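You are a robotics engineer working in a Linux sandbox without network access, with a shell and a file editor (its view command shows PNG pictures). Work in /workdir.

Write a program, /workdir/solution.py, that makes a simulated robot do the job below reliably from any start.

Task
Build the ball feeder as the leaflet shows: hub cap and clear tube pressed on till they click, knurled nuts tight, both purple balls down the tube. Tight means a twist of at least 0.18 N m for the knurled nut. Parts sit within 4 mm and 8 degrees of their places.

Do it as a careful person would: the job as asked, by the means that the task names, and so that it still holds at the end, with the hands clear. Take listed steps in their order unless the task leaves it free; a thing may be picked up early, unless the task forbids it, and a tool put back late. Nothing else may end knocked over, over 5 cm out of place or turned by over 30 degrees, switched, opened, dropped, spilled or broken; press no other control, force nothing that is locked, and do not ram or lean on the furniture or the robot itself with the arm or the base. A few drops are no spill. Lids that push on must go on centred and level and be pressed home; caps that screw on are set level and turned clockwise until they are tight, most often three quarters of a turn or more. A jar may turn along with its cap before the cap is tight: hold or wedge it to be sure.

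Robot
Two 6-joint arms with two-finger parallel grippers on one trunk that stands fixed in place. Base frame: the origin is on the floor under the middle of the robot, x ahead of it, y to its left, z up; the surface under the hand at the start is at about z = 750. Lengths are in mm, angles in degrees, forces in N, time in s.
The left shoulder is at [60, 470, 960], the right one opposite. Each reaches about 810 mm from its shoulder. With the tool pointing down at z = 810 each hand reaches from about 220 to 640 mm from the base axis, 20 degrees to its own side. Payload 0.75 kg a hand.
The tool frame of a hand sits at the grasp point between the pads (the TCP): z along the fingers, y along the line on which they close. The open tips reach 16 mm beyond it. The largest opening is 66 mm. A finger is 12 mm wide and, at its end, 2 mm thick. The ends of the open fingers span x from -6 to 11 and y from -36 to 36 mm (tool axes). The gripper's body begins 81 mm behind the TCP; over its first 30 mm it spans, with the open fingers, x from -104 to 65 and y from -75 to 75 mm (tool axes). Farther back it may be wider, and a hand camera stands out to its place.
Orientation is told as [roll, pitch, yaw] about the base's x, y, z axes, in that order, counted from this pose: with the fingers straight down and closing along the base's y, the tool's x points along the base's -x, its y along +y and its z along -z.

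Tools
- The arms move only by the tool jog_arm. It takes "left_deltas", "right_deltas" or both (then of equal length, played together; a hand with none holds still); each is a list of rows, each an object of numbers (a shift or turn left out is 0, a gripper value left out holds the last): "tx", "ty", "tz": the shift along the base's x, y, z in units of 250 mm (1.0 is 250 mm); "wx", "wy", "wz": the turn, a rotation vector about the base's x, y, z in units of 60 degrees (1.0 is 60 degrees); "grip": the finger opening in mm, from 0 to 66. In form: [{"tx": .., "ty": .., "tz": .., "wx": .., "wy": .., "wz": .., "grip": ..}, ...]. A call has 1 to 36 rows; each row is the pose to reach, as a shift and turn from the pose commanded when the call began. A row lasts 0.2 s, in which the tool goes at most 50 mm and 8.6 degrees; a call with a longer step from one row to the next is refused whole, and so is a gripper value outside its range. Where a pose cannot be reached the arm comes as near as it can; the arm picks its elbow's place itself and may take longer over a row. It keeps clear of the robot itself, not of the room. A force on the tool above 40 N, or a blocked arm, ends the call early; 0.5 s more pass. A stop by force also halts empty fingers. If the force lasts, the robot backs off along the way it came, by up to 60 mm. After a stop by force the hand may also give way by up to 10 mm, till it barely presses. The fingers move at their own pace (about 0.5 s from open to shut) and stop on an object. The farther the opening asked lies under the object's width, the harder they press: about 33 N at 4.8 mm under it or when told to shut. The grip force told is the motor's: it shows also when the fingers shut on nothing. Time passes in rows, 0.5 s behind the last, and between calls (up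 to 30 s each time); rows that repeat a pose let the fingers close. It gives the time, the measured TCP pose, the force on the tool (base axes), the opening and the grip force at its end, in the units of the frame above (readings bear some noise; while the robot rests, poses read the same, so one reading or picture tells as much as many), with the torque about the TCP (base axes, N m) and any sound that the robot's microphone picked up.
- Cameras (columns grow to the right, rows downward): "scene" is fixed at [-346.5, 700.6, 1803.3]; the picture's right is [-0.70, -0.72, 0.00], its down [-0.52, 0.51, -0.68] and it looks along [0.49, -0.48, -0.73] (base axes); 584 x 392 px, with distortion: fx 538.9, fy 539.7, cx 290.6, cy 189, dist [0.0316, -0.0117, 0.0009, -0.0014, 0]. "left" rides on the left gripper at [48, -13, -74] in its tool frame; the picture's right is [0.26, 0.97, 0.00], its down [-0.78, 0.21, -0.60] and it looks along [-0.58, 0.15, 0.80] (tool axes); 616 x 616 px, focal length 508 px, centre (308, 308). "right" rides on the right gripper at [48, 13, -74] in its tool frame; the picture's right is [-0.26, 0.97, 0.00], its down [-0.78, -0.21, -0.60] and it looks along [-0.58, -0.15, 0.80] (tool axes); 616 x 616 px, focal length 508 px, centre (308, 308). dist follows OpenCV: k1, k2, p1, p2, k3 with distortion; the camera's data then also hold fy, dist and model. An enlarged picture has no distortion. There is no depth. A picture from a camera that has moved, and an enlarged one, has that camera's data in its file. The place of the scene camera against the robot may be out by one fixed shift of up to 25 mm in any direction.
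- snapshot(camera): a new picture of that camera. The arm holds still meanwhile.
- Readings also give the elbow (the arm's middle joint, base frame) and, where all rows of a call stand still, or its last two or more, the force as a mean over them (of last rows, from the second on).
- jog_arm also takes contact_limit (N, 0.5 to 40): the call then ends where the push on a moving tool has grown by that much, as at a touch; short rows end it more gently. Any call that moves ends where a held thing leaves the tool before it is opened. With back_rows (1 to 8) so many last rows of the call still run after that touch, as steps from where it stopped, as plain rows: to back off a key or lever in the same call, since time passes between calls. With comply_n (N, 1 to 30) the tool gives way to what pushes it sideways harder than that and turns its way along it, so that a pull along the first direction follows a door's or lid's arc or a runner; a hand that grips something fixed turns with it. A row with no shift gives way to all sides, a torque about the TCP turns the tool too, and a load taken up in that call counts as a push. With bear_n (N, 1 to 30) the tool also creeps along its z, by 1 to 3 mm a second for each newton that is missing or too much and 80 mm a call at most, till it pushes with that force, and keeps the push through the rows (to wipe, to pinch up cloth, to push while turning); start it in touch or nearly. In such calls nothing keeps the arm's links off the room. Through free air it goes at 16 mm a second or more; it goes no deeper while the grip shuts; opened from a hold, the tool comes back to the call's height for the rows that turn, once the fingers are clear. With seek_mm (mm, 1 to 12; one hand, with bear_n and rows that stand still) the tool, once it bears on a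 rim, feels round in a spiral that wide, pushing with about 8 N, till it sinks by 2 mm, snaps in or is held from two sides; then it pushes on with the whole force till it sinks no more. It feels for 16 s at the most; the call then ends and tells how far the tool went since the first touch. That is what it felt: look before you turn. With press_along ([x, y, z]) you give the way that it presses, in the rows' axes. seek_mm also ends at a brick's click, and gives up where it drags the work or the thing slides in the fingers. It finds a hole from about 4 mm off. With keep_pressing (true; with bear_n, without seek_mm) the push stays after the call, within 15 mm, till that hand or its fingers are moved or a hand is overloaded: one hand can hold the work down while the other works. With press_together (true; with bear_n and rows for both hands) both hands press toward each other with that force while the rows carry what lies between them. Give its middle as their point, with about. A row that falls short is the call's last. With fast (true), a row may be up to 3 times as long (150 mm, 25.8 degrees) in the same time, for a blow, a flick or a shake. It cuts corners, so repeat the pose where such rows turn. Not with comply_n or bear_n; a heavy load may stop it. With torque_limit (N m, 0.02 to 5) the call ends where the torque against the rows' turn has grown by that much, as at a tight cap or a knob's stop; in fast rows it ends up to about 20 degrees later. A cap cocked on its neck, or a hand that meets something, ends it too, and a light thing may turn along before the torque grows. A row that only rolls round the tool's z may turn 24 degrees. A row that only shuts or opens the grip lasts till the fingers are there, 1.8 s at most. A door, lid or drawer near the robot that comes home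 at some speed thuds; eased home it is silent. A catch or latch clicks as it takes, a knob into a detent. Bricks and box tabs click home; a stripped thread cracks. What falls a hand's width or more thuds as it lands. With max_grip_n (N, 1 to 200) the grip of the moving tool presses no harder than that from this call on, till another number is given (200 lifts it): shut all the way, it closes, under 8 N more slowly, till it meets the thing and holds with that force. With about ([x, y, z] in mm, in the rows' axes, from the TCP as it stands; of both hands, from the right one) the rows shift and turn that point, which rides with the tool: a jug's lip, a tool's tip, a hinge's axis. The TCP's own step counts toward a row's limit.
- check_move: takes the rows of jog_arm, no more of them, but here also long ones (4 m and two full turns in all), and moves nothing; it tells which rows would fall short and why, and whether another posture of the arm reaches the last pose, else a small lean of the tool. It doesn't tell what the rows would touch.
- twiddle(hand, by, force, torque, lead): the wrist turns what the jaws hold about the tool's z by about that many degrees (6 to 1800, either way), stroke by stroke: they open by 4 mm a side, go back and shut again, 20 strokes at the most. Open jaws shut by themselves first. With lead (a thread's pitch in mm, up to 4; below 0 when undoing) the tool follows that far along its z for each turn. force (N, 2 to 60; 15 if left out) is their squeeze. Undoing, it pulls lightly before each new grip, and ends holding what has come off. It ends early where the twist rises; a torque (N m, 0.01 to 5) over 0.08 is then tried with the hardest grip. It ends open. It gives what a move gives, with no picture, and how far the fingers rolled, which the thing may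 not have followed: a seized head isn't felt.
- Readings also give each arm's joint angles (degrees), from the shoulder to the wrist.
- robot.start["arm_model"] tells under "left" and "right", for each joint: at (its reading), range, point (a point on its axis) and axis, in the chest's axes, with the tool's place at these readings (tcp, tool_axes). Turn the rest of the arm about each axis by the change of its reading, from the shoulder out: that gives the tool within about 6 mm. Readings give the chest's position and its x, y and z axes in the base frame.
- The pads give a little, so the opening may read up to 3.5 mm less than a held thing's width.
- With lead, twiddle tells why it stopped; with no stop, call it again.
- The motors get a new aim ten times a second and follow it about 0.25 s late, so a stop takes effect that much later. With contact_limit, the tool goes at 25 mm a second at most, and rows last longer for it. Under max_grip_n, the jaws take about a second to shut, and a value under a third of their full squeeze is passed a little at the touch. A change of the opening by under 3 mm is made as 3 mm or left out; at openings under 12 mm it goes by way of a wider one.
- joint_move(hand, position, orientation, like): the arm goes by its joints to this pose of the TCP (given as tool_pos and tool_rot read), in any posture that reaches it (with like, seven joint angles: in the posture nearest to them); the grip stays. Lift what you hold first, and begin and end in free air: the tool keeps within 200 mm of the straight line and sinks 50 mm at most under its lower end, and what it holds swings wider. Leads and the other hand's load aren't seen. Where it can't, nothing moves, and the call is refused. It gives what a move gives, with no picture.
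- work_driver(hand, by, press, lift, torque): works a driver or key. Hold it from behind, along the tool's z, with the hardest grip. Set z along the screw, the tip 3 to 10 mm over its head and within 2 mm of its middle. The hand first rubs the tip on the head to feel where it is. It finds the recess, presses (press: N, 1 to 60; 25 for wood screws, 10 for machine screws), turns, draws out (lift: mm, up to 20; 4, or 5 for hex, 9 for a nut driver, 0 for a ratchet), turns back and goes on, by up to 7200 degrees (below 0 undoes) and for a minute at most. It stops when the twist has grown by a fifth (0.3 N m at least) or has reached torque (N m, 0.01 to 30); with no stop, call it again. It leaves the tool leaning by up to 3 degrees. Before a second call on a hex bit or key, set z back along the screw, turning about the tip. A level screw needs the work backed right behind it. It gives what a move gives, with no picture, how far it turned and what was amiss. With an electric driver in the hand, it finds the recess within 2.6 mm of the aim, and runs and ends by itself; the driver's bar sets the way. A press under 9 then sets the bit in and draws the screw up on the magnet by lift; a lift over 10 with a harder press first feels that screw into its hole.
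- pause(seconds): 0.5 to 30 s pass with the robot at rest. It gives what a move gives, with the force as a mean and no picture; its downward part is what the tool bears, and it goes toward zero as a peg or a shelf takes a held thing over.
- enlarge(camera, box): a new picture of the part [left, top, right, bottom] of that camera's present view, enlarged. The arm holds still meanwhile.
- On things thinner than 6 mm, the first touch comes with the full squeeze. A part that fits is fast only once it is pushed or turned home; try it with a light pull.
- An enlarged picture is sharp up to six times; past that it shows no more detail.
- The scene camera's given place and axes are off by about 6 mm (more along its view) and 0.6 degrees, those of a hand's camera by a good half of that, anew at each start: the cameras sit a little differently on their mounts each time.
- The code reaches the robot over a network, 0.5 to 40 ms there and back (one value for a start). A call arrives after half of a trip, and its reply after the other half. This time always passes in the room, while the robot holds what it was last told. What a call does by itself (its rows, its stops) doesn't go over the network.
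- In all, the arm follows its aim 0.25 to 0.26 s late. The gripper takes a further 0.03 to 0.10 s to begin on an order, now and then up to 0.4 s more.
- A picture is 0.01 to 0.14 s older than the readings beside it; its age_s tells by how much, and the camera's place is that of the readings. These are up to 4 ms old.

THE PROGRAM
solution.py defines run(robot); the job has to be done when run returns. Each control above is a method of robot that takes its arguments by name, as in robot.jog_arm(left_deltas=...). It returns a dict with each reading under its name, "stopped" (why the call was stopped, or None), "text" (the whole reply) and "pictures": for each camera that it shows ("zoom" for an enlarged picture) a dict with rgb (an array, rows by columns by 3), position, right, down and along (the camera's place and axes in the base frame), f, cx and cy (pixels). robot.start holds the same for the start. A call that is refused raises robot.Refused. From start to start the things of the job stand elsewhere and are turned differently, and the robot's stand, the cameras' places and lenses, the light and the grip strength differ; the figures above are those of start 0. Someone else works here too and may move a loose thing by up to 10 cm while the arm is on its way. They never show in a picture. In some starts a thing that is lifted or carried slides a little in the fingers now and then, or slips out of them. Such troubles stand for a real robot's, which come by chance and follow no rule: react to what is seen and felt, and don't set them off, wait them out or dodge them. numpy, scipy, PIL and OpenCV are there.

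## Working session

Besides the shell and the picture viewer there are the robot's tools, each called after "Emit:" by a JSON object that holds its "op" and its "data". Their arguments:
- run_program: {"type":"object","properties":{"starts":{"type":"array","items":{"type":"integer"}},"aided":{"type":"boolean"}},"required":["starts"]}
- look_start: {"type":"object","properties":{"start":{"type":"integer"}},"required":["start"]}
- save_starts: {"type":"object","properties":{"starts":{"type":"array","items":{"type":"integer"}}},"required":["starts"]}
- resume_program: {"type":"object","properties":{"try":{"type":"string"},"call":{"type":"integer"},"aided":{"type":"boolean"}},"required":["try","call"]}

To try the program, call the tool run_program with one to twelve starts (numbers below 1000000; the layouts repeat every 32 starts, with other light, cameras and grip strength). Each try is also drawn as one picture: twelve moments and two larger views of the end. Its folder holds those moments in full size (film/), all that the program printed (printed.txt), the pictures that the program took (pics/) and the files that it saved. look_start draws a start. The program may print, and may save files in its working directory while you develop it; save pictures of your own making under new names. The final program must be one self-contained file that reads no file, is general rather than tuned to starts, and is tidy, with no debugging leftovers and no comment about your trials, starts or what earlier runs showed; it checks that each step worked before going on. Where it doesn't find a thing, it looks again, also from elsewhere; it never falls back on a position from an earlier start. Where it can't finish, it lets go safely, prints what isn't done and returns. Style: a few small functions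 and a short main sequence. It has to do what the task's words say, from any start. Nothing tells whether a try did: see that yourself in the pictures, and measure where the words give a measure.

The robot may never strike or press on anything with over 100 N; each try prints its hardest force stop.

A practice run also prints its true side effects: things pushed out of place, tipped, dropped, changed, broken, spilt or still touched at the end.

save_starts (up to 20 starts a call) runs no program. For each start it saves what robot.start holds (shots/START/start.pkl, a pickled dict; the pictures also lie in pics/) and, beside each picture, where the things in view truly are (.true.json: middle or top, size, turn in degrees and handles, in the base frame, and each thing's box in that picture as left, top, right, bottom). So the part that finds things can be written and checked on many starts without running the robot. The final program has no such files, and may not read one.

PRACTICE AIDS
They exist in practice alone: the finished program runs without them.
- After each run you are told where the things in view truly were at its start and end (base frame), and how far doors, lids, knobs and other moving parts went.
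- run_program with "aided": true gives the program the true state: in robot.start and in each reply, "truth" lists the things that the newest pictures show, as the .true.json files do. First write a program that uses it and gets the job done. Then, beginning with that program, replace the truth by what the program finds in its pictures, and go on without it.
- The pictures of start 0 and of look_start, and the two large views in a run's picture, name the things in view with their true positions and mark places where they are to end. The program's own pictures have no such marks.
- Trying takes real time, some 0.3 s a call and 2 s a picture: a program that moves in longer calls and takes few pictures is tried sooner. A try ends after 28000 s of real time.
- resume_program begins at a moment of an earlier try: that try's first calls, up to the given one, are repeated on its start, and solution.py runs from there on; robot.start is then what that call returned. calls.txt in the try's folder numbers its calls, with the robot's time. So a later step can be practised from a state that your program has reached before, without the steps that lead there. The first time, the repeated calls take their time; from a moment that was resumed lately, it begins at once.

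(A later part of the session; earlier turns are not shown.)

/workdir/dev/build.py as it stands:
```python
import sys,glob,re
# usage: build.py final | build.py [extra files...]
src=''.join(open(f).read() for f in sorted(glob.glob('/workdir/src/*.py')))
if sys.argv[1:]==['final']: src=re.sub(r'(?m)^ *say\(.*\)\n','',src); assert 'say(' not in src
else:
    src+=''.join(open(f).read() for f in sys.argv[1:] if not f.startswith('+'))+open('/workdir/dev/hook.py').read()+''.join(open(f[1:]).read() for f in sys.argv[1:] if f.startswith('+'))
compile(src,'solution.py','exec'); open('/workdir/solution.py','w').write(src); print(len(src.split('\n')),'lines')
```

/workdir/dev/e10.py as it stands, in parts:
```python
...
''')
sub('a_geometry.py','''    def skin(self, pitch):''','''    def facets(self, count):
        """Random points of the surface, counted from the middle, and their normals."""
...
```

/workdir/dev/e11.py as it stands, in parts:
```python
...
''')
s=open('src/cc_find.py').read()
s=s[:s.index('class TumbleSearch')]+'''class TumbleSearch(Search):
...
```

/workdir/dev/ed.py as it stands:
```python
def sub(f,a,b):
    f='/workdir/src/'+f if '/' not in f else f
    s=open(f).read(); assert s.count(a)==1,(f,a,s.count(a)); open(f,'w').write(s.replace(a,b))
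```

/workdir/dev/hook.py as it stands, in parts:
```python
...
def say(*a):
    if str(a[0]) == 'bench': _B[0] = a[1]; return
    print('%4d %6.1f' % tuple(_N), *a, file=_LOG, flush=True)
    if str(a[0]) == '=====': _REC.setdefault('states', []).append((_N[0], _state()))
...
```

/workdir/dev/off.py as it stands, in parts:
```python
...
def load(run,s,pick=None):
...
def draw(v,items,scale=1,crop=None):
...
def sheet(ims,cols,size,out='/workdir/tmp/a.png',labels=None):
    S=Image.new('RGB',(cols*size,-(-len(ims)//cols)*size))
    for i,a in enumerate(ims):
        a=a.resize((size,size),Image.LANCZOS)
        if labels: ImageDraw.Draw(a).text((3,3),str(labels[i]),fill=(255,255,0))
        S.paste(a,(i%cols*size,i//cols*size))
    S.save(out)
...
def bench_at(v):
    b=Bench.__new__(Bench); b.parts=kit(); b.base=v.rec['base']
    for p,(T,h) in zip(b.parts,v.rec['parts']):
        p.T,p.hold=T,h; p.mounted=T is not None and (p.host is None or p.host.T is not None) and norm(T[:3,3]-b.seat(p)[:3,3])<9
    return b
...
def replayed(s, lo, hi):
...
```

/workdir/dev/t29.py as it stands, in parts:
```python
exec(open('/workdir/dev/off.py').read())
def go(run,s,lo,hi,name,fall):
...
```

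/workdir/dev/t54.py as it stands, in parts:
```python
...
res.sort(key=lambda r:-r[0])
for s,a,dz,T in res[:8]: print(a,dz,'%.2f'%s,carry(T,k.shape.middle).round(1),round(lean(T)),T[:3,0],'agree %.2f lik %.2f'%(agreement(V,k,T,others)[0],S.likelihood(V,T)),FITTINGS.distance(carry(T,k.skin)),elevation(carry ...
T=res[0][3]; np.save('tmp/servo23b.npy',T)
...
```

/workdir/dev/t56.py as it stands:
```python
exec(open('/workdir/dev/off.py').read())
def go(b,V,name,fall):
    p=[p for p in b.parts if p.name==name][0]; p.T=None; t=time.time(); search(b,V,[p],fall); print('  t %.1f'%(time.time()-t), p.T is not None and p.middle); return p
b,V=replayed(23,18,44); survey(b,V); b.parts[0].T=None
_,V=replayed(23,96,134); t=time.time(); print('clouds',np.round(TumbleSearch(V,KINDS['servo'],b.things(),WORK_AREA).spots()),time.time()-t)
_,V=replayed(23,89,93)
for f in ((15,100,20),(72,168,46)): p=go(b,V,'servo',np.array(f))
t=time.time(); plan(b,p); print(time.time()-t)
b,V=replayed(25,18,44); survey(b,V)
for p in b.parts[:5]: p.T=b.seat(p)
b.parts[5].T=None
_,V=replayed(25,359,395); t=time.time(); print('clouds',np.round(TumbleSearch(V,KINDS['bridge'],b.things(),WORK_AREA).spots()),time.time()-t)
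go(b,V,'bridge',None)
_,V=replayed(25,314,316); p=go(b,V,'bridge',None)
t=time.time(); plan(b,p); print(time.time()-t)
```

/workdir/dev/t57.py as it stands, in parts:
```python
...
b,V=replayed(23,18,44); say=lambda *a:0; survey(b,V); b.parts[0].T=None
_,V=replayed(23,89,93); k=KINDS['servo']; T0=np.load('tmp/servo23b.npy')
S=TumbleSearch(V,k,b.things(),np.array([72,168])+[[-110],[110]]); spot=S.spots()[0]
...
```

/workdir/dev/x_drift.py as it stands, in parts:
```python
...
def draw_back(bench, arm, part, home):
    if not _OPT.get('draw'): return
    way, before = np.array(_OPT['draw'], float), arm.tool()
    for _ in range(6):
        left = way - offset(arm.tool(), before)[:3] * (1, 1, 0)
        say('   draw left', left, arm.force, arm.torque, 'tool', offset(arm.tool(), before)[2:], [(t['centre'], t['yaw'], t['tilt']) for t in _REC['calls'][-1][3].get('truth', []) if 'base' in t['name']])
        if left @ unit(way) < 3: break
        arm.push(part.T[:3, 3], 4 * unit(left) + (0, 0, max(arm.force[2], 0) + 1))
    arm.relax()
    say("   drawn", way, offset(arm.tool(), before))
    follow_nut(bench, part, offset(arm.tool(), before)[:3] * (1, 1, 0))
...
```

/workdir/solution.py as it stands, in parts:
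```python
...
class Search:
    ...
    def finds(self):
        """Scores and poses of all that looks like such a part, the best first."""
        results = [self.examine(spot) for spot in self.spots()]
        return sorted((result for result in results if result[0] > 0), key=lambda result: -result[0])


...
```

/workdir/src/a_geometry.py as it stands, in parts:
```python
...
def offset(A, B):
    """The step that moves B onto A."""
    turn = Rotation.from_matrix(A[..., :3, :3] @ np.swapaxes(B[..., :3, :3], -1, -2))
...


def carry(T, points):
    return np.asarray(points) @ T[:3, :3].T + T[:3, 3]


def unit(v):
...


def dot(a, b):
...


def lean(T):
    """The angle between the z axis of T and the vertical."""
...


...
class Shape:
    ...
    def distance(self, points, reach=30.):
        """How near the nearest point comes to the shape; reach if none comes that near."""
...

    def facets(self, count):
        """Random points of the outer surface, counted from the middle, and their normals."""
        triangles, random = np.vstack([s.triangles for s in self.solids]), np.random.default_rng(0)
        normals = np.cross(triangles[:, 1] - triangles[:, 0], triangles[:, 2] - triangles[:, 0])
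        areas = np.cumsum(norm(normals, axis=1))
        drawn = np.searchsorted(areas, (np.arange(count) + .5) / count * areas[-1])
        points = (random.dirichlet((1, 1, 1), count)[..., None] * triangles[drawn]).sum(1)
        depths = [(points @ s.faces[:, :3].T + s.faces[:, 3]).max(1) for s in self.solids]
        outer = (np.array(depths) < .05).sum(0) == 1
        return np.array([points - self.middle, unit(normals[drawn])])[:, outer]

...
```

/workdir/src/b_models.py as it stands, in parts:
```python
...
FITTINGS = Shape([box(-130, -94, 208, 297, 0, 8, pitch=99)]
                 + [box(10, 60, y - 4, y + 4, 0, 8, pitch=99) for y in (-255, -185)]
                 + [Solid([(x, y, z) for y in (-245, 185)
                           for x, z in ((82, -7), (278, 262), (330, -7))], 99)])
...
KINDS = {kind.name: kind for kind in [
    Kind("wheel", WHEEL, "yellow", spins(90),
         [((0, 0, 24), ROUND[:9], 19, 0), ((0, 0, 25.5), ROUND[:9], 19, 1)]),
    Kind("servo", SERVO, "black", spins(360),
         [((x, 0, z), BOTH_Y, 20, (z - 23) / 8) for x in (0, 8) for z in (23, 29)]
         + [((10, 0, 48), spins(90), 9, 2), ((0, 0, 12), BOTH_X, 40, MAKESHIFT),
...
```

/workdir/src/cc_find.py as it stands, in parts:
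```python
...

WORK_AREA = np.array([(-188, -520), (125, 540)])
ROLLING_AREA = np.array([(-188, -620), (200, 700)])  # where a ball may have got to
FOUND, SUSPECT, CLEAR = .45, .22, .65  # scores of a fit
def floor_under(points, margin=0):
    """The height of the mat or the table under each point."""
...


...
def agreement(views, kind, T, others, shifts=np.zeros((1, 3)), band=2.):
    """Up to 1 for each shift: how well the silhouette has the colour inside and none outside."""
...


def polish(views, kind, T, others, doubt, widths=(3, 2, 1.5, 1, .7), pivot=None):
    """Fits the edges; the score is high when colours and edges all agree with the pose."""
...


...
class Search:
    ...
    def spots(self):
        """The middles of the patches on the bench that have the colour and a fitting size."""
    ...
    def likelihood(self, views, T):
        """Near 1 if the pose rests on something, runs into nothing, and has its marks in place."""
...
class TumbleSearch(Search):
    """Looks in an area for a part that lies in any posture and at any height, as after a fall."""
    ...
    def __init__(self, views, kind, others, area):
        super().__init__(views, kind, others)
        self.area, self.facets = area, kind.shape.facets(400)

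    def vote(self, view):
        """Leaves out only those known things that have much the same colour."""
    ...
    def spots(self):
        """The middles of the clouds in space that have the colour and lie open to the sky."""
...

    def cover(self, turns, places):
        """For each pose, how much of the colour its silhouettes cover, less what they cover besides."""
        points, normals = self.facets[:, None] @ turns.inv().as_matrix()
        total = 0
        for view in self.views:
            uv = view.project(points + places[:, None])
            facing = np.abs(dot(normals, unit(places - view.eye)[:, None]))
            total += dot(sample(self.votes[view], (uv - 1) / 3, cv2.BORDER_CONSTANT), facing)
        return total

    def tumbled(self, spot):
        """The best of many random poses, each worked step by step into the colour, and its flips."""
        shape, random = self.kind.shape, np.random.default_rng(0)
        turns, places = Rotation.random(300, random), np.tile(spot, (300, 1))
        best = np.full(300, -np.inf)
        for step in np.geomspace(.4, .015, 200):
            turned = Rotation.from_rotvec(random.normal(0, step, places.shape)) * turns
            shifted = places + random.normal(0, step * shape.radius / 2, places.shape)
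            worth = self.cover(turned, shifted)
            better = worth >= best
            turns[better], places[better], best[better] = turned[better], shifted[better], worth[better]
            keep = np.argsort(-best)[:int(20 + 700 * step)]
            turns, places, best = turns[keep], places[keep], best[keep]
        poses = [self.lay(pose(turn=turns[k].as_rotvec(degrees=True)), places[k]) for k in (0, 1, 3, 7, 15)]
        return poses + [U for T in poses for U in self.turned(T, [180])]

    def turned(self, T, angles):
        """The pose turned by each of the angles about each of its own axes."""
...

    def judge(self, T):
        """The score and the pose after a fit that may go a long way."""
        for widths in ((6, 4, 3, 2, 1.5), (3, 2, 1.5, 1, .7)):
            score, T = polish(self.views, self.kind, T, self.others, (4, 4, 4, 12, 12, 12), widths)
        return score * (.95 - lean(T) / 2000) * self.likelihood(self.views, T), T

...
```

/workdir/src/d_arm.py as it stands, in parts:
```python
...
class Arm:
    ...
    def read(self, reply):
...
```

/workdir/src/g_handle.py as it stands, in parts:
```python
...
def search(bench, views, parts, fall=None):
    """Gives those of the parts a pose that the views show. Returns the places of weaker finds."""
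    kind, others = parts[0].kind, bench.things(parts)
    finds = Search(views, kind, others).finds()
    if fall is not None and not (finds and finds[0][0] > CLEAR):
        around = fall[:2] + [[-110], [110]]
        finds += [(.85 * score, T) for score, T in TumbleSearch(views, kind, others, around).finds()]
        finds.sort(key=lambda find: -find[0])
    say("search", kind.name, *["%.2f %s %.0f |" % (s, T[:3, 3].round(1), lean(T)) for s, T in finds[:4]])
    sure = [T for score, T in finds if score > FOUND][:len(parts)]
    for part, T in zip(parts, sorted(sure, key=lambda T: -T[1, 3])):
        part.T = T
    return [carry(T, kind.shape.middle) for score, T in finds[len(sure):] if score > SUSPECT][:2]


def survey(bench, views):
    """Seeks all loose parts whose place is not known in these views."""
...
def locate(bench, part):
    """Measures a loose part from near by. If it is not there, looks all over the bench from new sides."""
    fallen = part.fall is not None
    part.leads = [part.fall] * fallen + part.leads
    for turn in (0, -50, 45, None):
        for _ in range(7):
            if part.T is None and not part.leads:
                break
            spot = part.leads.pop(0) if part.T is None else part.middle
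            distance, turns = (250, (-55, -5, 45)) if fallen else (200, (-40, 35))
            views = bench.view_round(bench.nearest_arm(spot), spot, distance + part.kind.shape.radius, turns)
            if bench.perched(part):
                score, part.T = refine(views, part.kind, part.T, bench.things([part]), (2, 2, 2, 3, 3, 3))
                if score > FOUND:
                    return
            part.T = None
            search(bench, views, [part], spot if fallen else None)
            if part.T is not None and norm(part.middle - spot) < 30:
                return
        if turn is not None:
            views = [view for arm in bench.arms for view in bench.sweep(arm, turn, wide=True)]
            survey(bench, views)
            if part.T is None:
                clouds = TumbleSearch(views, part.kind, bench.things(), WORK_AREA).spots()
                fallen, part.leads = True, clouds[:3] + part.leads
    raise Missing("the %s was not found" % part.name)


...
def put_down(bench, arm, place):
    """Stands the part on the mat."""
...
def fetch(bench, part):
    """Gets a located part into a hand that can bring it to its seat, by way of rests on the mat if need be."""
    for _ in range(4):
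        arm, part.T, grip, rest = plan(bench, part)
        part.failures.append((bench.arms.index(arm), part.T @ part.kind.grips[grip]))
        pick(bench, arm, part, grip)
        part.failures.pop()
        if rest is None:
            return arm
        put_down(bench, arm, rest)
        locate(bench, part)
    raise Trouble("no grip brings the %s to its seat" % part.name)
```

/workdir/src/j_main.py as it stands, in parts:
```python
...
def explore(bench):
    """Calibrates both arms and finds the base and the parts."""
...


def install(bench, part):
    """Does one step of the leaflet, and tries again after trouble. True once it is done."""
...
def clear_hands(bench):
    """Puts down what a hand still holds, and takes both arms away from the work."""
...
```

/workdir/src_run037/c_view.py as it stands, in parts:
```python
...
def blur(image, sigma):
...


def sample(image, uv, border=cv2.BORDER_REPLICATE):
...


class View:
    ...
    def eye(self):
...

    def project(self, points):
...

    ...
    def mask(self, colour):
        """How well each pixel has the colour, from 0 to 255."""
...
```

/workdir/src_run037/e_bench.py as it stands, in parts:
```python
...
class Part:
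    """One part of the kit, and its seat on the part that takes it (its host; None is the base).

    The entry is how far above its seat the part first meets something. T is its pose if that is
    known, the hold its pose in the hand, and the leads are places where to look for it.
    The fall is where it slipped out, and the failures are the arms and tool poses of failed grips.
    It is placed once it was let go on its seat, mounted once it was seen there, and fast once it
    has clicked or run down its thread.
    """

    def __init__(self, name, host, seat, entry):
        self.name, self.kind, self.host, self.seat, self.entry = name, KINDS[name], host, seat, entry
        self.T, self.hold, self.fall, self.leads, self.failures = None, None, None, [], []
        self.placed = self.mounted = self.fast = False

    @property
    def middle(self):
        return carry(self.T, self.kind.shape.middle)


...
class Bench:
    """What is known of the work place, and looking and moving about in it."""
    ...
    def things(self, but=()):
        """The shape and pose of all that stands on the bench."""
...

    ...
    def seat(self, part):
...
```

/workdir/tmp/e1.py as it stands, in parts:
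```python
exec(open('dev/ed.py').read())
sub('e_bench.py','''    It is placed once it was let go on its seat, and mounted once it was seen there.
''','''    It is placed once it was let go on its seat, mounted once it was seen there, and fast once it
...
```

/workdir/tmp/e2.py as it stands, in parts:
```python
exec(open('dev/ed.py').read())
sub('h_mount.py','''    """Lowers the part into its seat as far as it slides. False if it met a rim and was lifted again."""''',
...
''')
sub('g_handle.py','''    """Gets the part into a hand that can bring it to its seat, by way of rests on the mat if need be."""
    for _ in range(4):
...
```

```bash
cd /workdir && export OMP_NUM_THREADS=1
cat > dev/t58.py <<'EOF'
exec(open('/workdir/dev/off.py').read())
b,V=replayed(23,18,44); say=lambda *a:0; survey(b,V); b.parts[0].T=None
_,V=replayed(23,89,93); k=KINDS['servo']; T0=np.load('tmp/servo23b.npy')
S=TumbleSearch(V,k,b.things(),np.array([72,168])+[[-110],[110]]); spot=S.spots()[0]
print('truth',S.judge(T0)[0], S.likelihood(V,T0))
for T in S.tumbled(spot)[:5]:
    s,U=S.judge(T); pts=carry(U,k.skin); body=(pts+carry(U,k.shape.middle))/2
    print(offset(T,T0).round(),'->',offset(U,T0).round(),'%.2f'%s,'raw %.2f'%polish(V,k,U,S.others,(4,4,4,12,12,12))[0],'lik %.2f'%S.likelihood(V,U),FITTINGS.distance(body,1),carry(U,k.shape.middle).round())
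EOF
python3 dev/t58.py
```

```text
truth 0.5915464276479944 0.9249999999999999
[ 3.  2. -7. 15. 48. 15.] -> [ 5. -0. -8.  9. 40. 10.] 0.00 raw 0.51 lik 0.00 -7.968779526046021 [ 95. 178.  18.]
[ 5. -1. -6.  6. 41.  6.] -> [ 6. -1. -8.  9. 40. 10.] 0.00 raw 0.51 lik 0.00 -8.584592908620863 [ 96. 178.  17.]
[ 11.  -3. -20.  14.  52.  12.] -> [  9.  -3. -16.  11.  44.  10.] 0.00 raw 0.47 lik 0.00 -15.581805760083986 [100. 176.  10.]
[  2.   4. -12. -26.  22. -49.] -> [  5.   6.  -7. -36.  33. -50.] 0.00 raw 0.43 lik 0.00 -13.37588084870017 [116. 163. -13.]
[  11.    4.  -31.  -13. -109.  -72.] -> [  12.    3.  -29.  -13. -114.  -73.] 0.00 raw 0.26 lik 0.00 -18.141627560181718 [107. 169.  16.]
```

```bash
cd /workdir && export OMP_NUM_THREADS=1 && python3 - <<'EOF'
s=open('src/cc_find.py').read()
a=s.index('    def judge(self, T):')
s=s[:a]+'''    def fitted(self, T):
        """The score and the pose after a fit that may go a long way."""
        for widths in ((6, 4, 3, 2, 1.5), (3, 2, 1.5, 1, .7)):
            score, T = polish(self.views, self.kind, T, self.others, (4, 4, 4, 12, 12, 12), widths)
        return score, T

    def examine(self, spot):
        plain = super().examine(spot)
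        if plain[0] > CLEAR:
            return plain
        fits = [self.fitted(T) for T in self.tumbled(spot)]
        for angles in (range(30, 360, 30), (-45, -30, -15, 15, 30, 45)):
            score, T = max(fits, key=lambda result: result[0])
            if .9 * FOUND < score < 1.1 * CLEAR:
                fits += map(self.fitted, self.turned(T, angles))
        results = [(score * (.95 - lean(T) / 2000) * self.likelihood(self.views, T), T) for score, T in fits]
        return max(plain, *results, key=lambda result: result[0])
'''
open('src/cc_find.py','w').write(s)
EOF
sed -i '/TumbleSearch(V,KINDS\[.servo/d' dev/t56.py; python3 dev/t56.py 2>&1 | grep -v "^search \(wheel\|chute\|shelf\|cap\|nut\|ball\|tube\)"
```

```text
search servo 0.99 [-18.  153.5  -0.6] 0 | 0.18 [ -16.2 -171.9   13.7] 90 | 0.09 [ 155.7 -433.8   -1. ] 90 | 0.06 [  34.8 -470.6    3.2] 90 |
search bridge 0.87 [ -28.7 -216.     0.2] 0 |
search servo 0.50 [ 84.4 142.9  16.2] 76 | 0.23 [-1.2 28.  26.7] 0 | 0.22 [ 4.6 11.5 12.5] 12 |
  t 41.0 [ 89.8  179.43  25.19]
search servo 0.50 [ 84.5 142.9  16.2] 76 | 0.25 [-1.5 26.8 25.8] 0 |
  t 28.0 [ 89.85 179.41  25.14]
plan servo cost 19.6 [('left', [10.0, 0.0, 63.0], 'tilts', [31, 45], array([-114.,   -8.,    0.])), ('right', [0.0, 0.0, 23.0], 'tilts', [0, 0], array([ 0., 10., 18.]))]
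10.79911470413208
search servo 0.86 [-150.3  255.1   -0.3] 0 | 0.20 [ -45.8 -347.7   -8.8] 0 |
search bridge 0.87 [ -82.3 -352.8   -2. ] 3 |
clouds [[-110. -402.    7.]
 [-141. -438.   55.]] 10.01254677772522
search bridge 0.71 [-111.3 -407.    27. ] 180 |
  t 2.8 [-111.35 -406.85    9.51]
search bridge 0.81 [-111.3 -406.7   26.3] 180 |
  t 1.2 [-111.31 -406.64    8.83]
plan bridge cost 37.0 [('right', [62.0, 0.0, 9.0], 'tilts', [40, 50], array([ -94., -318.,   17.])), ('right', [0.0, 0.0, 34.5], 'tilts', [40, 50], array([ -38., -188.,    0.])), ('right', [54.0, 0.0, 20.0], 'tilts', [10, 10], array([32.,  0., 56.]))]
16.628280878067017
```

```bash
cd /workdir && sed -n 54,66p runs/037_start23/calls.txt | tr '\n' ';'; cat > dev/x_res.py <<'EOF'

def _run(robot):
    late = robot.start["time_s"] > 300
    a, b = robot.snapshot(camera="left"), robot.snapshot(camera="right")
    r = robot.pause(seconds=.5); r["pictures"] = dict(left=a["pictures"]["left"], right=b["pictures"]["right"]); robot.start = r
    bench = Bench(robot)
    say("bench", bench)
    if late:
        for p in bench.parts[:5]:
            p.T = bench.seat(p); p.placed = p.mounted = True
    explore(bench)
    print(install(bench, bench.parts[5 if late else 0]))
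    clear_hands(bench)
EOF
python3 dev/build.py +dev/x_res.py
```

```text
54 119.3 s jog_arm;55 120.8 s pause;56 122.0 s jog_arm;57 123.5 s pause;58 124.6 s jog_arm;59 127.3 s jog_arm;60 127.3 s snapshot;61 130.0 s jog_arm;62 130.0 s snapshot;63 131.8 s jog_arm;64 131.8 s snapshot;65 134.2 s jog_arm;66 134.2 s snapshot;2197 lines
```

Emit:
{"op": "resume_program", "data": {"try": "037_start23", "call": 64}}

```text
start 23: the program ran to its end; ended at 1197 s after 432 calls; force stops 0; side effects: none; picture: runs/038_start23/film.png
truly, at the start (base frame, mm): servo middle [422.0, 13.0, 795.0], turned 88.0 degrees; ball chute middle [325.0, -4.0, 771.0], turned 118.0 degrees; shelf plate middle [475.0, -360.0, 767.0], turned -90.0 degrees; pocket wheel middle [476.0, 205.0, 771.0], turned 57.0 degrees; tube bridge middle [411.0, -356.0, 774.0], turned 85.0 degrees; purple ball middle [271.0, -153.0, 766.0], turned -100.0 degrees; purple ball middle [286.0, 65.0, 766.0], turned 5.0 degrees; knurled nut middle [385.0, -250.0, 764.0], turned -168.0 degrees; knurled nut middle [392.0, -466.0, 764.0], turned 83.0 degrees; hub cap middle [302.0, -220.0, 764.0], turned -161.0 degrees; clear tube middle [309.0, -466.0, 770.0], turned 24.0 degrees; green work board middle [390.0, -140.0, 757.0], turned -90.0 degrees; feeder base middle [440.0, -140.0, 807.0], turned -90.0 degrees; craft stick middle [545.0, -550.0, 751.0], turned -78.0 degrees; ball feeder leaflet middle [622.0, -170.0, 883.0], turned -90.0 degrees; blue ball middle [608.0, -645.0, 769.0], turned 90.0 degrees
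truly, at the end (base frame, mm): servo middle [530.0, 39.0, 782.0], turned -30.0 degrees; ball chute middle [325.0, -4.0, 771.0], turned 118.0 degrees; shelf plate middle [475.0, -360.0, 767.0], turned -90.0 degrees; pocket wheel middle [476.0, 205.0, 771.0], turned 57.0 degrees; tube bridge middle [411.0, -356.0, 774.0], turned 85.0 degrees; purple ball middle [271.0, -153.0, 766.0], turned -100.0 degrees; purple ball middle [286.0, 65.0, 766.0], turned 5.0 degrees; knurled nut middle [385.0, -250.0, 764.0], turned -168.0 degrees; knurled nut middle [392.0, -466.0, 764.0], turned 83.0 degrees; hub cap middle [302.0, -220.0, 764.0], turned -161.0 degrees; clear tube middle [311.0, -464.0, 770.0], turned 37.0 degrees; pencil middle [530.0, 490.0, 754.0], turned -70.0 degrees; craft stick middle [545.0, -550.0, 751.0], turned -78.0 degrees; space key middle [675.0, 254.0, 854.0], slid to -0.0 (shut 0.0, open 2.0); B key middle [692.0, 269.0, 854.0], slid to -0.0 (shut 0.0, open 2.0); cardboard sheet middle [370.0, 582.0, 751.0], turned -82.0 degrees
truly, parts that move: carrying handle turns from 0 (shut) to 90 (open) degrees: 0 at the start, 0 to 0 on the way, 0 at the end; voltage knob turns from 0 (shut) to 270 (open) degrees: 110.3 at the start, 110.3 to 110.3 on the way, 110.3 at the end; ctrl key slides from 0 (shut) to 2 (open) mm: -0 at the start, -0 to -0 on the way, -0 at the end; fn key slides from 0 (shut) to 2 (open) mm: -0 at the start, -0 to -0 on the way, -0 at the end; left shift key slides from 0 (shut) to 2 (open) mm: -0 at the start, -0 to -0 on the way, -0 at the end; caps key slides from 0 (shut) to 2 (open) mm: -0 at the start, -0 to -0 on the way, -0 at the end; alt key slides from 0 (shut) to 2 (open) mm: -0 at the start, -0 to -0 on the way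, -0 at the end; space key slides from 0 (shut) to 2 (open) mm: -0 at the start, -0 to -0 on the way, -0 at the end
servo: the servo was not found
servo: the servo was not found
False
```

```bash
cd /workdir; grep -v "   look\|   base" runs/038_start23/log.txt | cut -c1-220 | tail -70; tail -1 runs/038_start23/log.txt
```

```text
  39  181.6 search wheel 0.91 [ 36.3 343.3  -0.6] 8 | 0.06 [-128.6 -456.5   -8.1] 0 | 0.04 [-109.7 -501.1   -7.8] 0 |
  39  181.6 search servo 0.18 [ -16.7 -172.7   12.9] 90 | 0.12 [   5.3 -371.     2.8] 90 | 0.11 [ 137.6 -410.1   -7.5] 0 |
  39  181.6 search chute 0.91 [-115.1  136.1    0.5] 0 |
  39  181.6 search shelf 0.90 [  34.7 -219.5    8.3] 1 |
  39  181.6 search bridge 0.86 [ -29.1 -215.7    0.6] 0 |
  39  181.6 search cap 0.95 [-138.1  -79.9    0.9] 0 | 0.29 [-91.9 145.2   5.1] 180 |
  39  181.6 search nut 0.77 [ -54.8 -109.3   -0. ] 0 | 0.69 [ -47.4 -325.6   -0.9] 0 | 0.16 [  70.6 -358.2   -8.3] 0 | 0.15 [ 123.9 -420.7   -3.9] 0 |
  39  181.6 search ball 0.91 [-169.1  -12.8    0.1] 0 | 0.90 [-154.   205.1   -0.1] 0 |
  39  181.6 search tube 0.77 [-145.1 -304.    11.2] 90 | 0.25 [ 127.4 -498.9    9.9] 90 | 0.15 [ 100.4 -374.3    5.2] 90 |
  39  181.6 ===== servo
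  77  255.2 search servo 0.10 [ 141.9 -390.7    4.3] 90 |
  84  278.6 search servo 0.25 [ 159.1 -435.6    5.4] 90 | 0.17 [ 2.1 31.7 26.7] 5 | 0.15 [  14.7 -379.3    2.8] 90 | 0.03 [-66.1  97.8 117.4] 30 |
  91  313.1 search servo 0.06 [  65.6 -442.9    0.4] 90 | 0.02 [   3.7 -212.2  106.5] 107 | 0.02 [  -7.2 -228.7  104.8] 90 | 0.02 [  57.5 -472.3   37.3] 124 |
  98  349.5 search servo 0.22 [73.7 47.4 -5.4] 0 |
 135  396.3 search servo 0.12 [ 145.4 -447.9    1.6] 90 |
 141  420.2 search servo 0.13 [ 134.9 -441.5    4. ] 90 | 0.02 [  37.4 -507.1   -1.5] 59 |
 148  439.5 search servo 0.20 [ 82.8 164.6   7.3] 0 |
 155  465.2 search servo 0.17 [ 135.6 -431.9   -6.1] 0 | 0.01 [-109.4 -390.    65.8] 0 |
 193  522.4 search servo 0.10 [ 135.9 -400.4   -8.6] 0 |
 199  544.2 search servo 0.11 [ 156.7 -391.2    3.2] 90 | 0.00 [ -81.8 -374.7   58.1] 0 |
 206  564.4 search servo 0.25 [ 76.8 143.3  28.5] 90 | 0.25 [ 4.2 42.  32.2] 0 | 0.22 [ 134.  -435.1    1.6] 90 | 0.16 [ 111.5 -346.3    1.3] 90 |
 212  598.6 search servo
 212  598.6 TROUBLE the servo was not found
 241  636.2 search wheel 0.91 [ 36.1 343.2  -0.3] 8 | 0.04 [-105.4 -460.2   -7.6] 0 |
 241  636.2 search servo 0.17 [ 135.6 -391.3    5.3] 90 | 0.16 [ -17.2 -165.7   13.5] 90 |
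 241  636.2 search chute 0.91 [-114.8  136.2    0. ] 0 |
 241  636.2 search shelf 0.90 [  34.5 -219.6    9.1] 1 | 0.04 [120.2 -59.3 -10. ] 0 |
 241  636.2 search bridge 0.88 [ -29.2 -215.9    1.2] 0 |
 241  636.2 search cap 0.95 [-137.9  -80.1    0.6] 0 |
 241  636.2 search nut 0.77 [ -54.7 -109.5    0.1] 0 | 0.67 [ -47.5 -325.5   -0.4] 0 | 0.21 [ 126.6 -433.4   -7.3] 0 |
 241  636.2 search ball 0.90 [-153.7  205.2   -0.9] 0 | 0.90 [-168.9  -12.7    0.7] 0 |
 241  636.2 search tube 0.75 [-145.2 -303.9   11.8] 90 | 0.29 [ 130.  -499.8    8.1] 90 | 0.15 [  87.3 -385.2   -1.2] 90 |
 241  636.2 ===== servo
 279  703.4 search servo 0.11 [ 144.2 -398.8    3.5] 90 |
 286  727.7 search servo 0.21 [  92.7 -453.    -0. ] 90 | 0.21 [ 77.5 157.    2.9] 44 | 0.18 [  52.9 -387.4    2.6] 90 | 0.18 [-18.7 112.3 102.1] 90 |
 292  765.4 search servo 0.23 [88.6 27.2 14.4] 90 |
 299  777.2 search servo 0.47 [ 88.  169.9  -5.8] 0 | 0.24 [ 1.2 12.5  8.8] 0 | 0.19 [ 94.9 140.7  -0.3] 0 | 0.16 [98.7 -5.9 49.7] 90 |
 306  816.4 search servo 0.23 [  90.8 -450.7    0.5] 90 | 0.18 [ 103.4 -299.7  -10.1] 0 | 0.16 [ 90.2 179.2  21.8] 90 |
 343  875.7 search servo
 350  896.6 search servo 0.21 [ 90.1 169.5   3.8] 0 | 0.13 [ 78.6 165.3  19.8] 43 |
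 357  926.3 search servo 0.12 [ 135.8 -438.3    3.1] 90 | 0.01 [  24.9 -527.4   40.1] 132 |
 363  944.2 search servo 0.08 [ 134.7 -444.6    4.5] 90 | 0.03 [ -60.8 -399.8   -1.7] 90 | 0.01 [ 132.  -421.9    7.6] 39 | 0.00 [  39.2 -513.     4.3] 72 |
 401 1021.3 search servo 0.13 [ 137.3 -392.4   -1.8] 90 |
 408 1045.7 search servo 0.26 [ 5.8 48.3 43. ] 0 | 0.22 [ 102.1 -299.6   -5.3] 3 | 0.19 [ 74.9 145.6  27.5] 90 | 0.19 [ 136.7 -438.7    2. ] 90 |
 415 1086.4 search servo 0.23 [  69.2 -266.4   -0.1] 2 | 0.05 [  65.6 -446.8   -0.2] 90 | 0.01 [  77.5 -464.4   94.6] 90 | 0.01 [  69.7 -466.7    6.6] 0 |
 421 1121.1 search servo 0.46 [  2.9 -34.3  16. ] 0 | 0.42 [ 90.  179.9   7.8] 90 | 0.24 [ -21.7 -223.4   52.1] 107 | 0.20 [ -29.  -254.1   18.8] 26 |
 427 1159.1 search servo 0.29 [ 88.5 164.   -1.4] 0 | 0.18 [ 1.8 33.5 18.5] 49 | 0.17 [ 100.2 -154.7   24.9] 21 | 0.12 [115.3  35.5  45.7] 90 |
 427 1159.1 TROUBLE the servo was not found
 432 1197.1 cpu 591.504896625
 432 1197.1 cpu 591.504896625
```

```bash
cd /workdir && export OMP_NUM_THREADS=1
cat > dev/t59.py <<'EOF'
exec(open('/workdir/dev/off.py').read())
say=lambda *a:0
k=KINDS['servo']; T0=np.load('tmp/servo23b.npy'); ims=[]; lab=[]
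rec,_=load(38,23,lambda k,r:False); N=[r['n'] for r in rec['views']]
for n in (84,148,206,286,299,350,421,427):
    i=max(j for j,x in enumerate(N) if x<=n); _,V=load(38,23,lambda j,r:j in(i-2,i-1,i)); b=bench_at(V[-1]); b.parts[0].T=None
    t=time.time(); S=TumbleSearch(V,k,b.things(),np.array([72,168])+[[-110],[110]]); s,T=S.fitted(T0)
    print(n,[v.rec['side'][0] for v in V],[v.eye.round().tolist() for v in V],'true %.2f agree %.2f lik %.2f'%(s,agreement(V,k,T,S.others)[0],S.likelihood(V,T)),offset(T,T0).round(),'spots',np.round(S.spots()).tolist(),'%.1f'%(time.time()-t))
    if n in (148,299,350,421):
        for v in V:
            ims.append(draw(v,[(k.shape,T)],2,((90,179,25),110))); w=copy(v); w.rgb=np.dstack([v.mask('black')]*3); ims.append(draw(w,[],2,((90,179,25),110))); lab+=[n,n]
sheet(ims,6,300,labels=lab)
EOF
python3 dev/t59.py
```

```text
84 ['l', 'l', 'l'] [[38.0, 320.0, 297.0], [-44.0, 280.0, 302.0], [-91.0, 198.0, 303.0]] true 0.66 agree 0.53 lik 0.85 [ 0.  0. -0.  2. -1.  2.] spots [[83.0, 168.0, 37.0], [17.0, 104.0, 123.0], [-30.0, 91.0, 115.0]] 1.7
148 ['l', 'l', 'l'] [[27.0, 375.0, 356.0], [-12.0, 342.0, 362.0], [-46.0, 250.0, 361.0]] true 0.60 agree 0.45 lik 0.80 [ 0.  0.  0.  2. -1.  1.] spots [[85.0, 174.0, 47.0], [96.0, 80.0, 102.0]] 1.6
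206 ['l', 'l', 'l'] [[46.0, 319.0, 282.0], [-35.0, 273.0, 286.0], [-78.0, 192.0, 289.0]] true 0.67 agree 0.53 lik 0.88 [ 0.  1.  0.  2. -1.  2.] spots [[84.0, 168.0, 37.0], [8.0, 62.0, 87.0]] 1.9
286 ['l', 'l', 'l'] [[37.0, 318.0, 296.0], [-46.0, 281.0, 305.0], [-91.0, 197.0, 302.0]] true 0.65 agree 0.51 lik 0.91 [ 1.  0.  0.  2. -1.  2.] spots [[83.0, 168.0, 37.0], [17.0, 103.0, 123.0], [-31.0, 92.0, 118.0]] 1.7
299 ['r', 'r', 'r'] [[-43.0, 76.0, 297.0], [5.0, -33.0, 329.0], [62.0, -143.0, 305.0]] true 0.70 agree 0.55 lik 0.92 [ 0.  0.  0.  2. -1.  2.] spots [[89.0, 155.0, 30.0], [32.0, 81.0, 34.0]] 1.7
350 ['l', 'l', 'l'] [[35.0, 373.0, 358.0], [-13.0, 340.0, 363.0], [-44.0, 252.0, 360.0]] true 0.60 agree 0.43 lik 0.84 [ 0.  0. -0.  2. -1.  1.] spots [[85.0, 174.0, 48.0], [99.0, 80.0, 106.0], [59.0, 176.0, 119.0]] 1.9
421 ['r', 'r', 'r'] [[14.0, -74.0, 325.0], [-13.0, -169.0, 327.0], [36.0, -246.0, 325.0]] true 0.65 agree 0.44 lik 0.92 [ 0.  2. -1.  2. -1.  2.] spots [[88.0, 137.0, 45.0], [121.0, 221.0, 122.0]] 1.8
427 ['r', 'r', 'r'] [[-98.0, 15.0, 330.0], [-98.0, -80.0, 328.0], [-25.0, -145.0, 331.0]] true 0.75 agree 0.63 lik 0.92 [ 0.  1. -0.  2. -0.  2.] spots [[83.0, 155.0, 35.0], [113.0, 250.0, 120.0]] 1.8
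```

View /workdir/tmp/a.png

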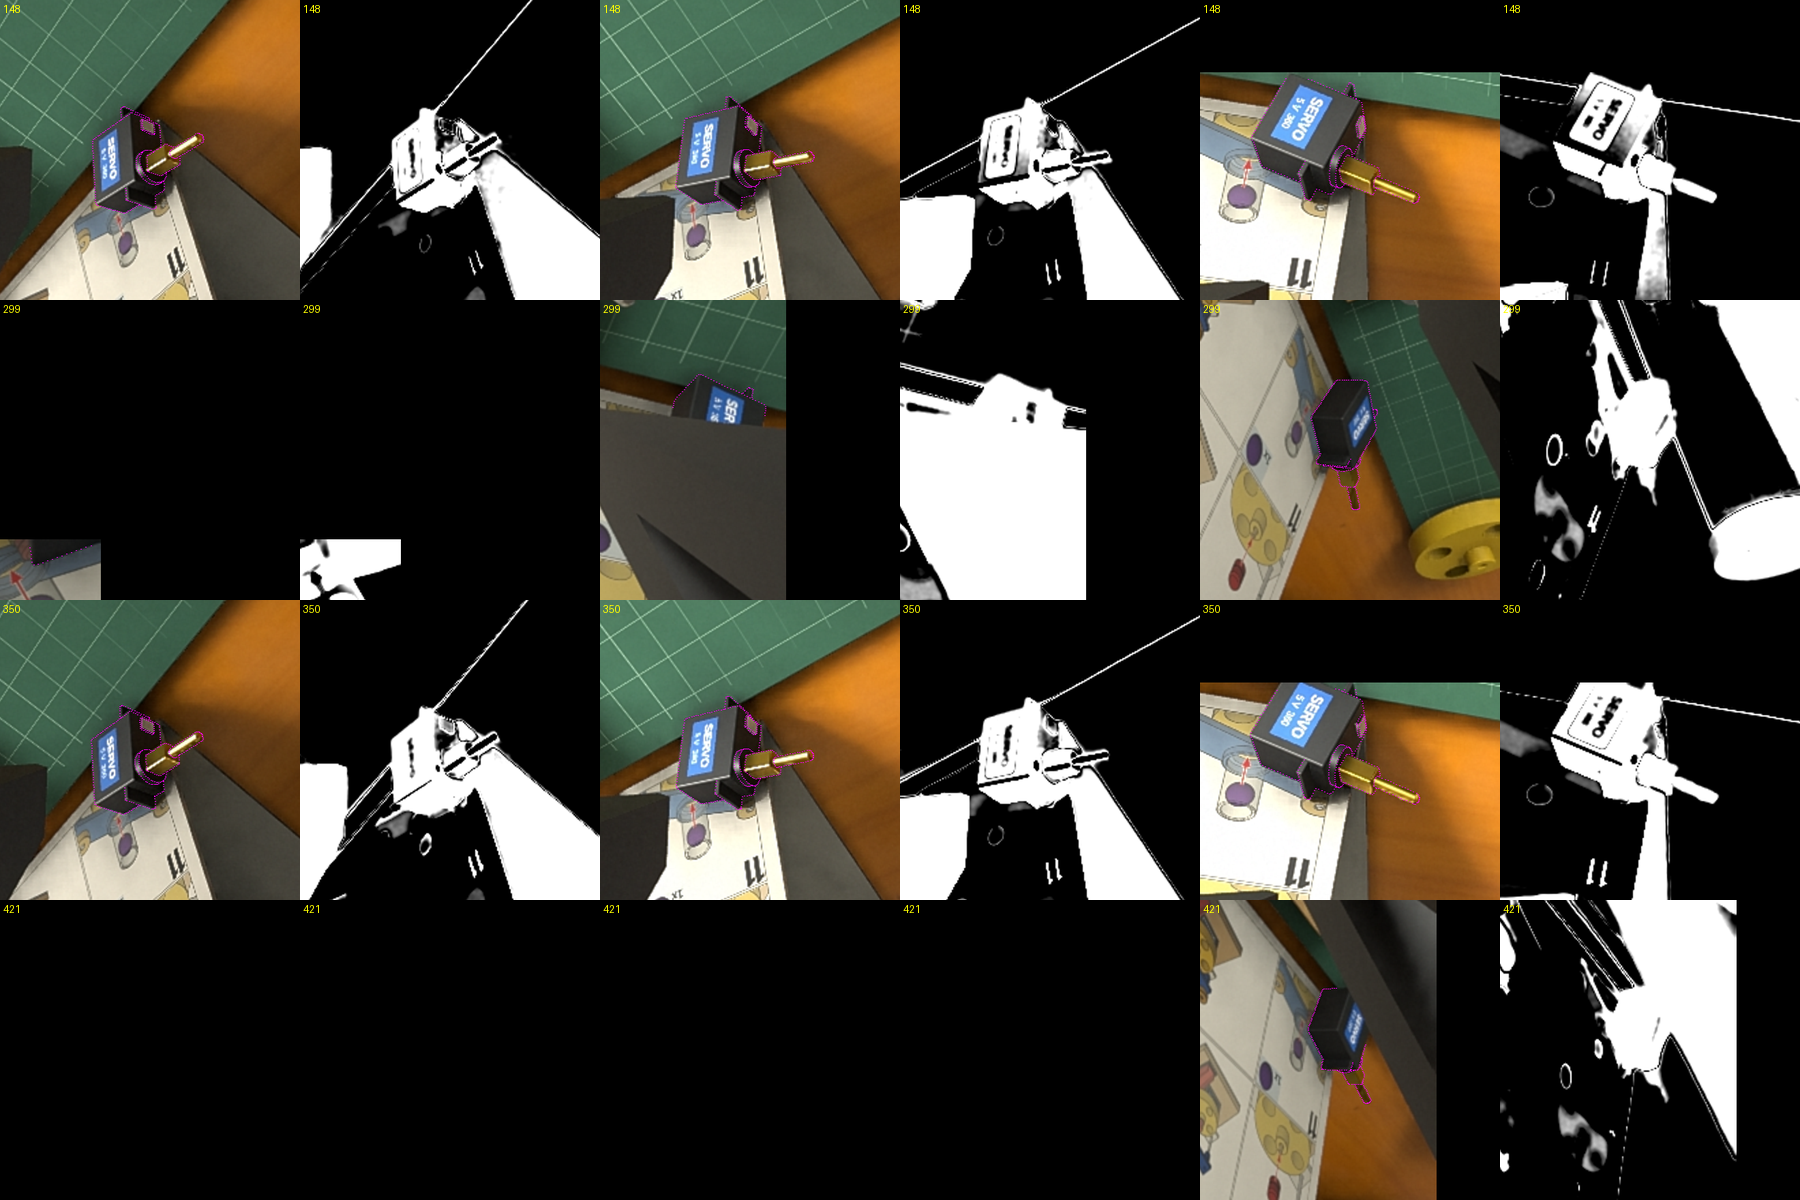

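```bash
cd /workdir && export OMP_NUM_THREADS=1 && python3 - <<'EOF'
exec(open('dev/ed.py').read())
sub('a_geometry.py','''        depths = [(points @ s.faces[:, :3].T + s.faces[:, 3]).max(1) for s in self.solids]
        outer = (np.array(depths) < .05).sum(0) == 1
''','''        outer = (self.depths(points) > -.05).sum(0) == 1
''')
sub('a_geometry.py','''    def facets(self, count):''','''    def depths(self, points):
        """How deep the points lie in each of the solids."""
        return -np.array([(points @ s.faces[:, :3].T + s.faces[:, 3]).max(-1) for s in self.solids])

    def facets(self, count):''')
sub('cc_find.py','''    def cover(self, turns, places):
        """For each pose, how much of the colour its silhouettes cover, less what they cover besides."""
        points, normals = self.facets[:, None] @ turns.inv().as_matrix()
        total = 0
        for view in self.views:
            uv = view.project(points + places[:, None])
            facing = np.abs(dot(normals, unit(places - view.eye)[:, None]))
            total += dot(sample(self.votes[view], (uv - 1) / 3, cv2.BORDER_CONSTANT), facing)
        return total
''','''    def taken_space(self, spot):
        """A test for points near the spot: whether they lie in the bench or in a known thing."""
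        cells = np.moveaxis(np.mgrid[-20:21, -20:21, -20:21], 0, -1) * 4 + spot
        taken = cells[..., 2] < floor_under(cells) - 2
        for shape, T in self.others:
            if norm(carry(T, shape.middle) - spot) < shape.radius + 80:
                taken |= shape.depths(carry(inv(T), cells)).max(0) > 2
        return lambda points: taken[tuple(np.clip((points - spot) / 4 + 20.5, 0, 40).astype(int).T)].T

    def cover(self, turns, places, taken):
        """For each pose, how much of the colour its silhouettes cover, most of all near its borders."""
        points, normals = self.facets[:, None] @ turns.inv().as_matrix()
        points = points + places[:, None]
        total = -3. * taken(points).sum(1)
        for view, votes in self.borders.items():
            facing = np.abs(dot(normals, unit(places - view.eye)[:, None]))
            total += dot(sample(votes, (view.project(points) - 1) / 3, cv2.BORDER_CONSTANT), facing)
        return total
''')
sub('cc_find.py','''        self.area, self.facets = area, kind.shape.facets(400)
''','''        self.area, self.facets = area, kind.shape.facets(400)
        self.borders = {view: votes - .7 * blur(votes, 6) for view, votes in self.votes.items()}
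''')
sub('cc_find.py','best = np.full(300, -np.inf)','best, taken = np.full(300, -np.inf), self.taken_space(spot)')
sub('cc_find.py','self.cover(turned, shifted)','self.cover(turned, shifted, taken)')
sub('cc_find.py','(-188, -520), (125, 540)','(-188, -480), (110, 520)')
sub('g_handle.py','.85 * score','.95 * score')
sub('g_handle.py','clouds[:3] + part.leads','clouds[:2] + part.leads')
sub('g_handle.py','for _ in range(7):','for _ in range(6):')
EOF
cat > dev/t60.py <<'EOF'
exec(open('/workdir/dev/off.py').read())
say=lambda *a:0
k=KINDS['servo']; T0=np.load('tmp/servo23b.npy')
rec,_=load(38,23,lambda k,r:False); N=[r['n'] for r in rec['views']]
for n in (84,148,206,427,0):
    if n: i=max(j for j,x in enumerate(N) if x<=n); _,V=load(38,23,lambda j,r:j in(i-2,i-1,i)); b=bench_at(V[-1]); b.parts[0].T=None
    else: _,V=replayed(23,89,93)
    t=time.time(); S=TumbleSearch(V,k,b.things(),np.array([72,168])+[[-110],[110]]); spot=S.spots()[0]
    P=S.tumbled(spot); S.tumbled=lambda s:P; s,T=S.examine(spot)
    print(n,[round(norm(offset(U,T0)[3:])) for U in P[:5]],'%.2f'%(.95*s),offset(T,T0).round(),'%.1f'%(time.time()-t),flush=True)
EOF
python3 dev/t60.py
```

```text
84 [8, 11, 174, 162, 164] 0.49 [ 0.  0. -0.  2. -1.  2.] 19.2
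148 [135, 137, 142, 179, 16] 0.23 [  4.  25. -11.  41. -79. -86.] 11.1
206 [6, 14, 17, 178, 23] 0.51 [ 0.  1.  0.  2. -1.  2.] 19.0
427 [5, 6, 112, 106, 158] 0.60 [ 0.  1. -0.  2. -0.  2.] 8.6
0 [8, 7, 8, 37, 42] 0.56 [ 0.  0.  0.  2. -1.  2.] 19.1
```

```bash
cd /workdir && export OMP_NUM_THREADS=1 && python3 - <<'EOF'
exec(open('dev/ed.py').read())
sub('g_handle.py','''        put_down(bench, arm, rest)
        locate(bench, part)
''','''        put_down(bench, arm, rest)
        if lean(rest) > 5:
            part.fall = part.middle
        locate(bench, part)
''')
sub('e_bench.py','The fall is where it slipped out, and the failures are the arms and tool poses of failed grips.','The fall is where it slipped out or may have toppled; the failures are arms and poses of failed grips.')
EOF
python3 dev/build.py final && python3 dev/lint.py; awk 'length>112' solution.py; rm -rf src_run039; cp -r src src_run039; cp solution.py tmp/final_039.py
cat > dev/t61.py <<'EOF'
exec(open('/workdir/dev/off.py').read())
for s in (25,):
    b,V=replayed(s,3,44); survey(b,V)
b,V=replayed(25,299,301); search(b,V,[b.parts[5]]); search(b,V,[b.parts[5]],np.array([-82.,-352,20]))
b,V=replayed(25,268,271); print(np.round(TumbleSearch(V,KINDS['cap'],b.things(),np.array([-300,700])+[[-110],[110]]).spots()))
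print([(round(s,2),T[:3,3].round()) for s,T in TumbleSearch(V,KINDS['nut'],b.things(),np.array([-80,-130])+[[-110],[110]]).finds()])
EOF
python3 dev/t61.py; diff tmp/final_037.py solution.py | grep -c '^[<>]'
```

```text
2130 lines
unused globals ['FINGER_ROOT', 'BOTH_Y', 'a', 'b']
unused methods []
search wheel 0.91 [ 47.1 329.2   0.2] 0 |
search servo 0.85 [-150.2  255.1   -0.4] 0 | 0.21 [ -46.5 -348.    -8.7] 0 |
search chute 0.94 [-125.8  166.1   -0.4] 0 |
search shelf 0.93 [  34.9 -219.8    8.2] 0 |
search bridge 0.80 [ -82.4 -352.8   -1.7] 3 |
search cap 0.96 [-132.8 -127.    -0.1] 0 | 0.49 [-140.3  186.7    4.7] 0 |
search nut 0.90 [-90.7 -96.   -0.9] 0 | 0.87 [ -68.6 -156.    -0.6] 0 |
search ball 0.94 [-87.1 306.1   0.2] 0 | 0.94 [-149.9   91.2   -0. ] 0 |
search tube 0.85 [-187.6  -65.6   12.6] 90 | 0.35 [ 109.1 -406.2    2.6] 90 |
search bridge 0.83 [ -81.8 -353.    -2.7] 3 |
search bridge 0.83 [ -81.8 -353.    -2.7] 3 |
[]
[(np.float64(0.88), array([ -69., -156.,   -0.])), (np.float64(0.85), array([-91., -96.,   0.])), (np.float64(0.04), array([ -97., -181.,  109.])), (np.float64(0.04), array([ -19., -145.,  108.]))]
112
```

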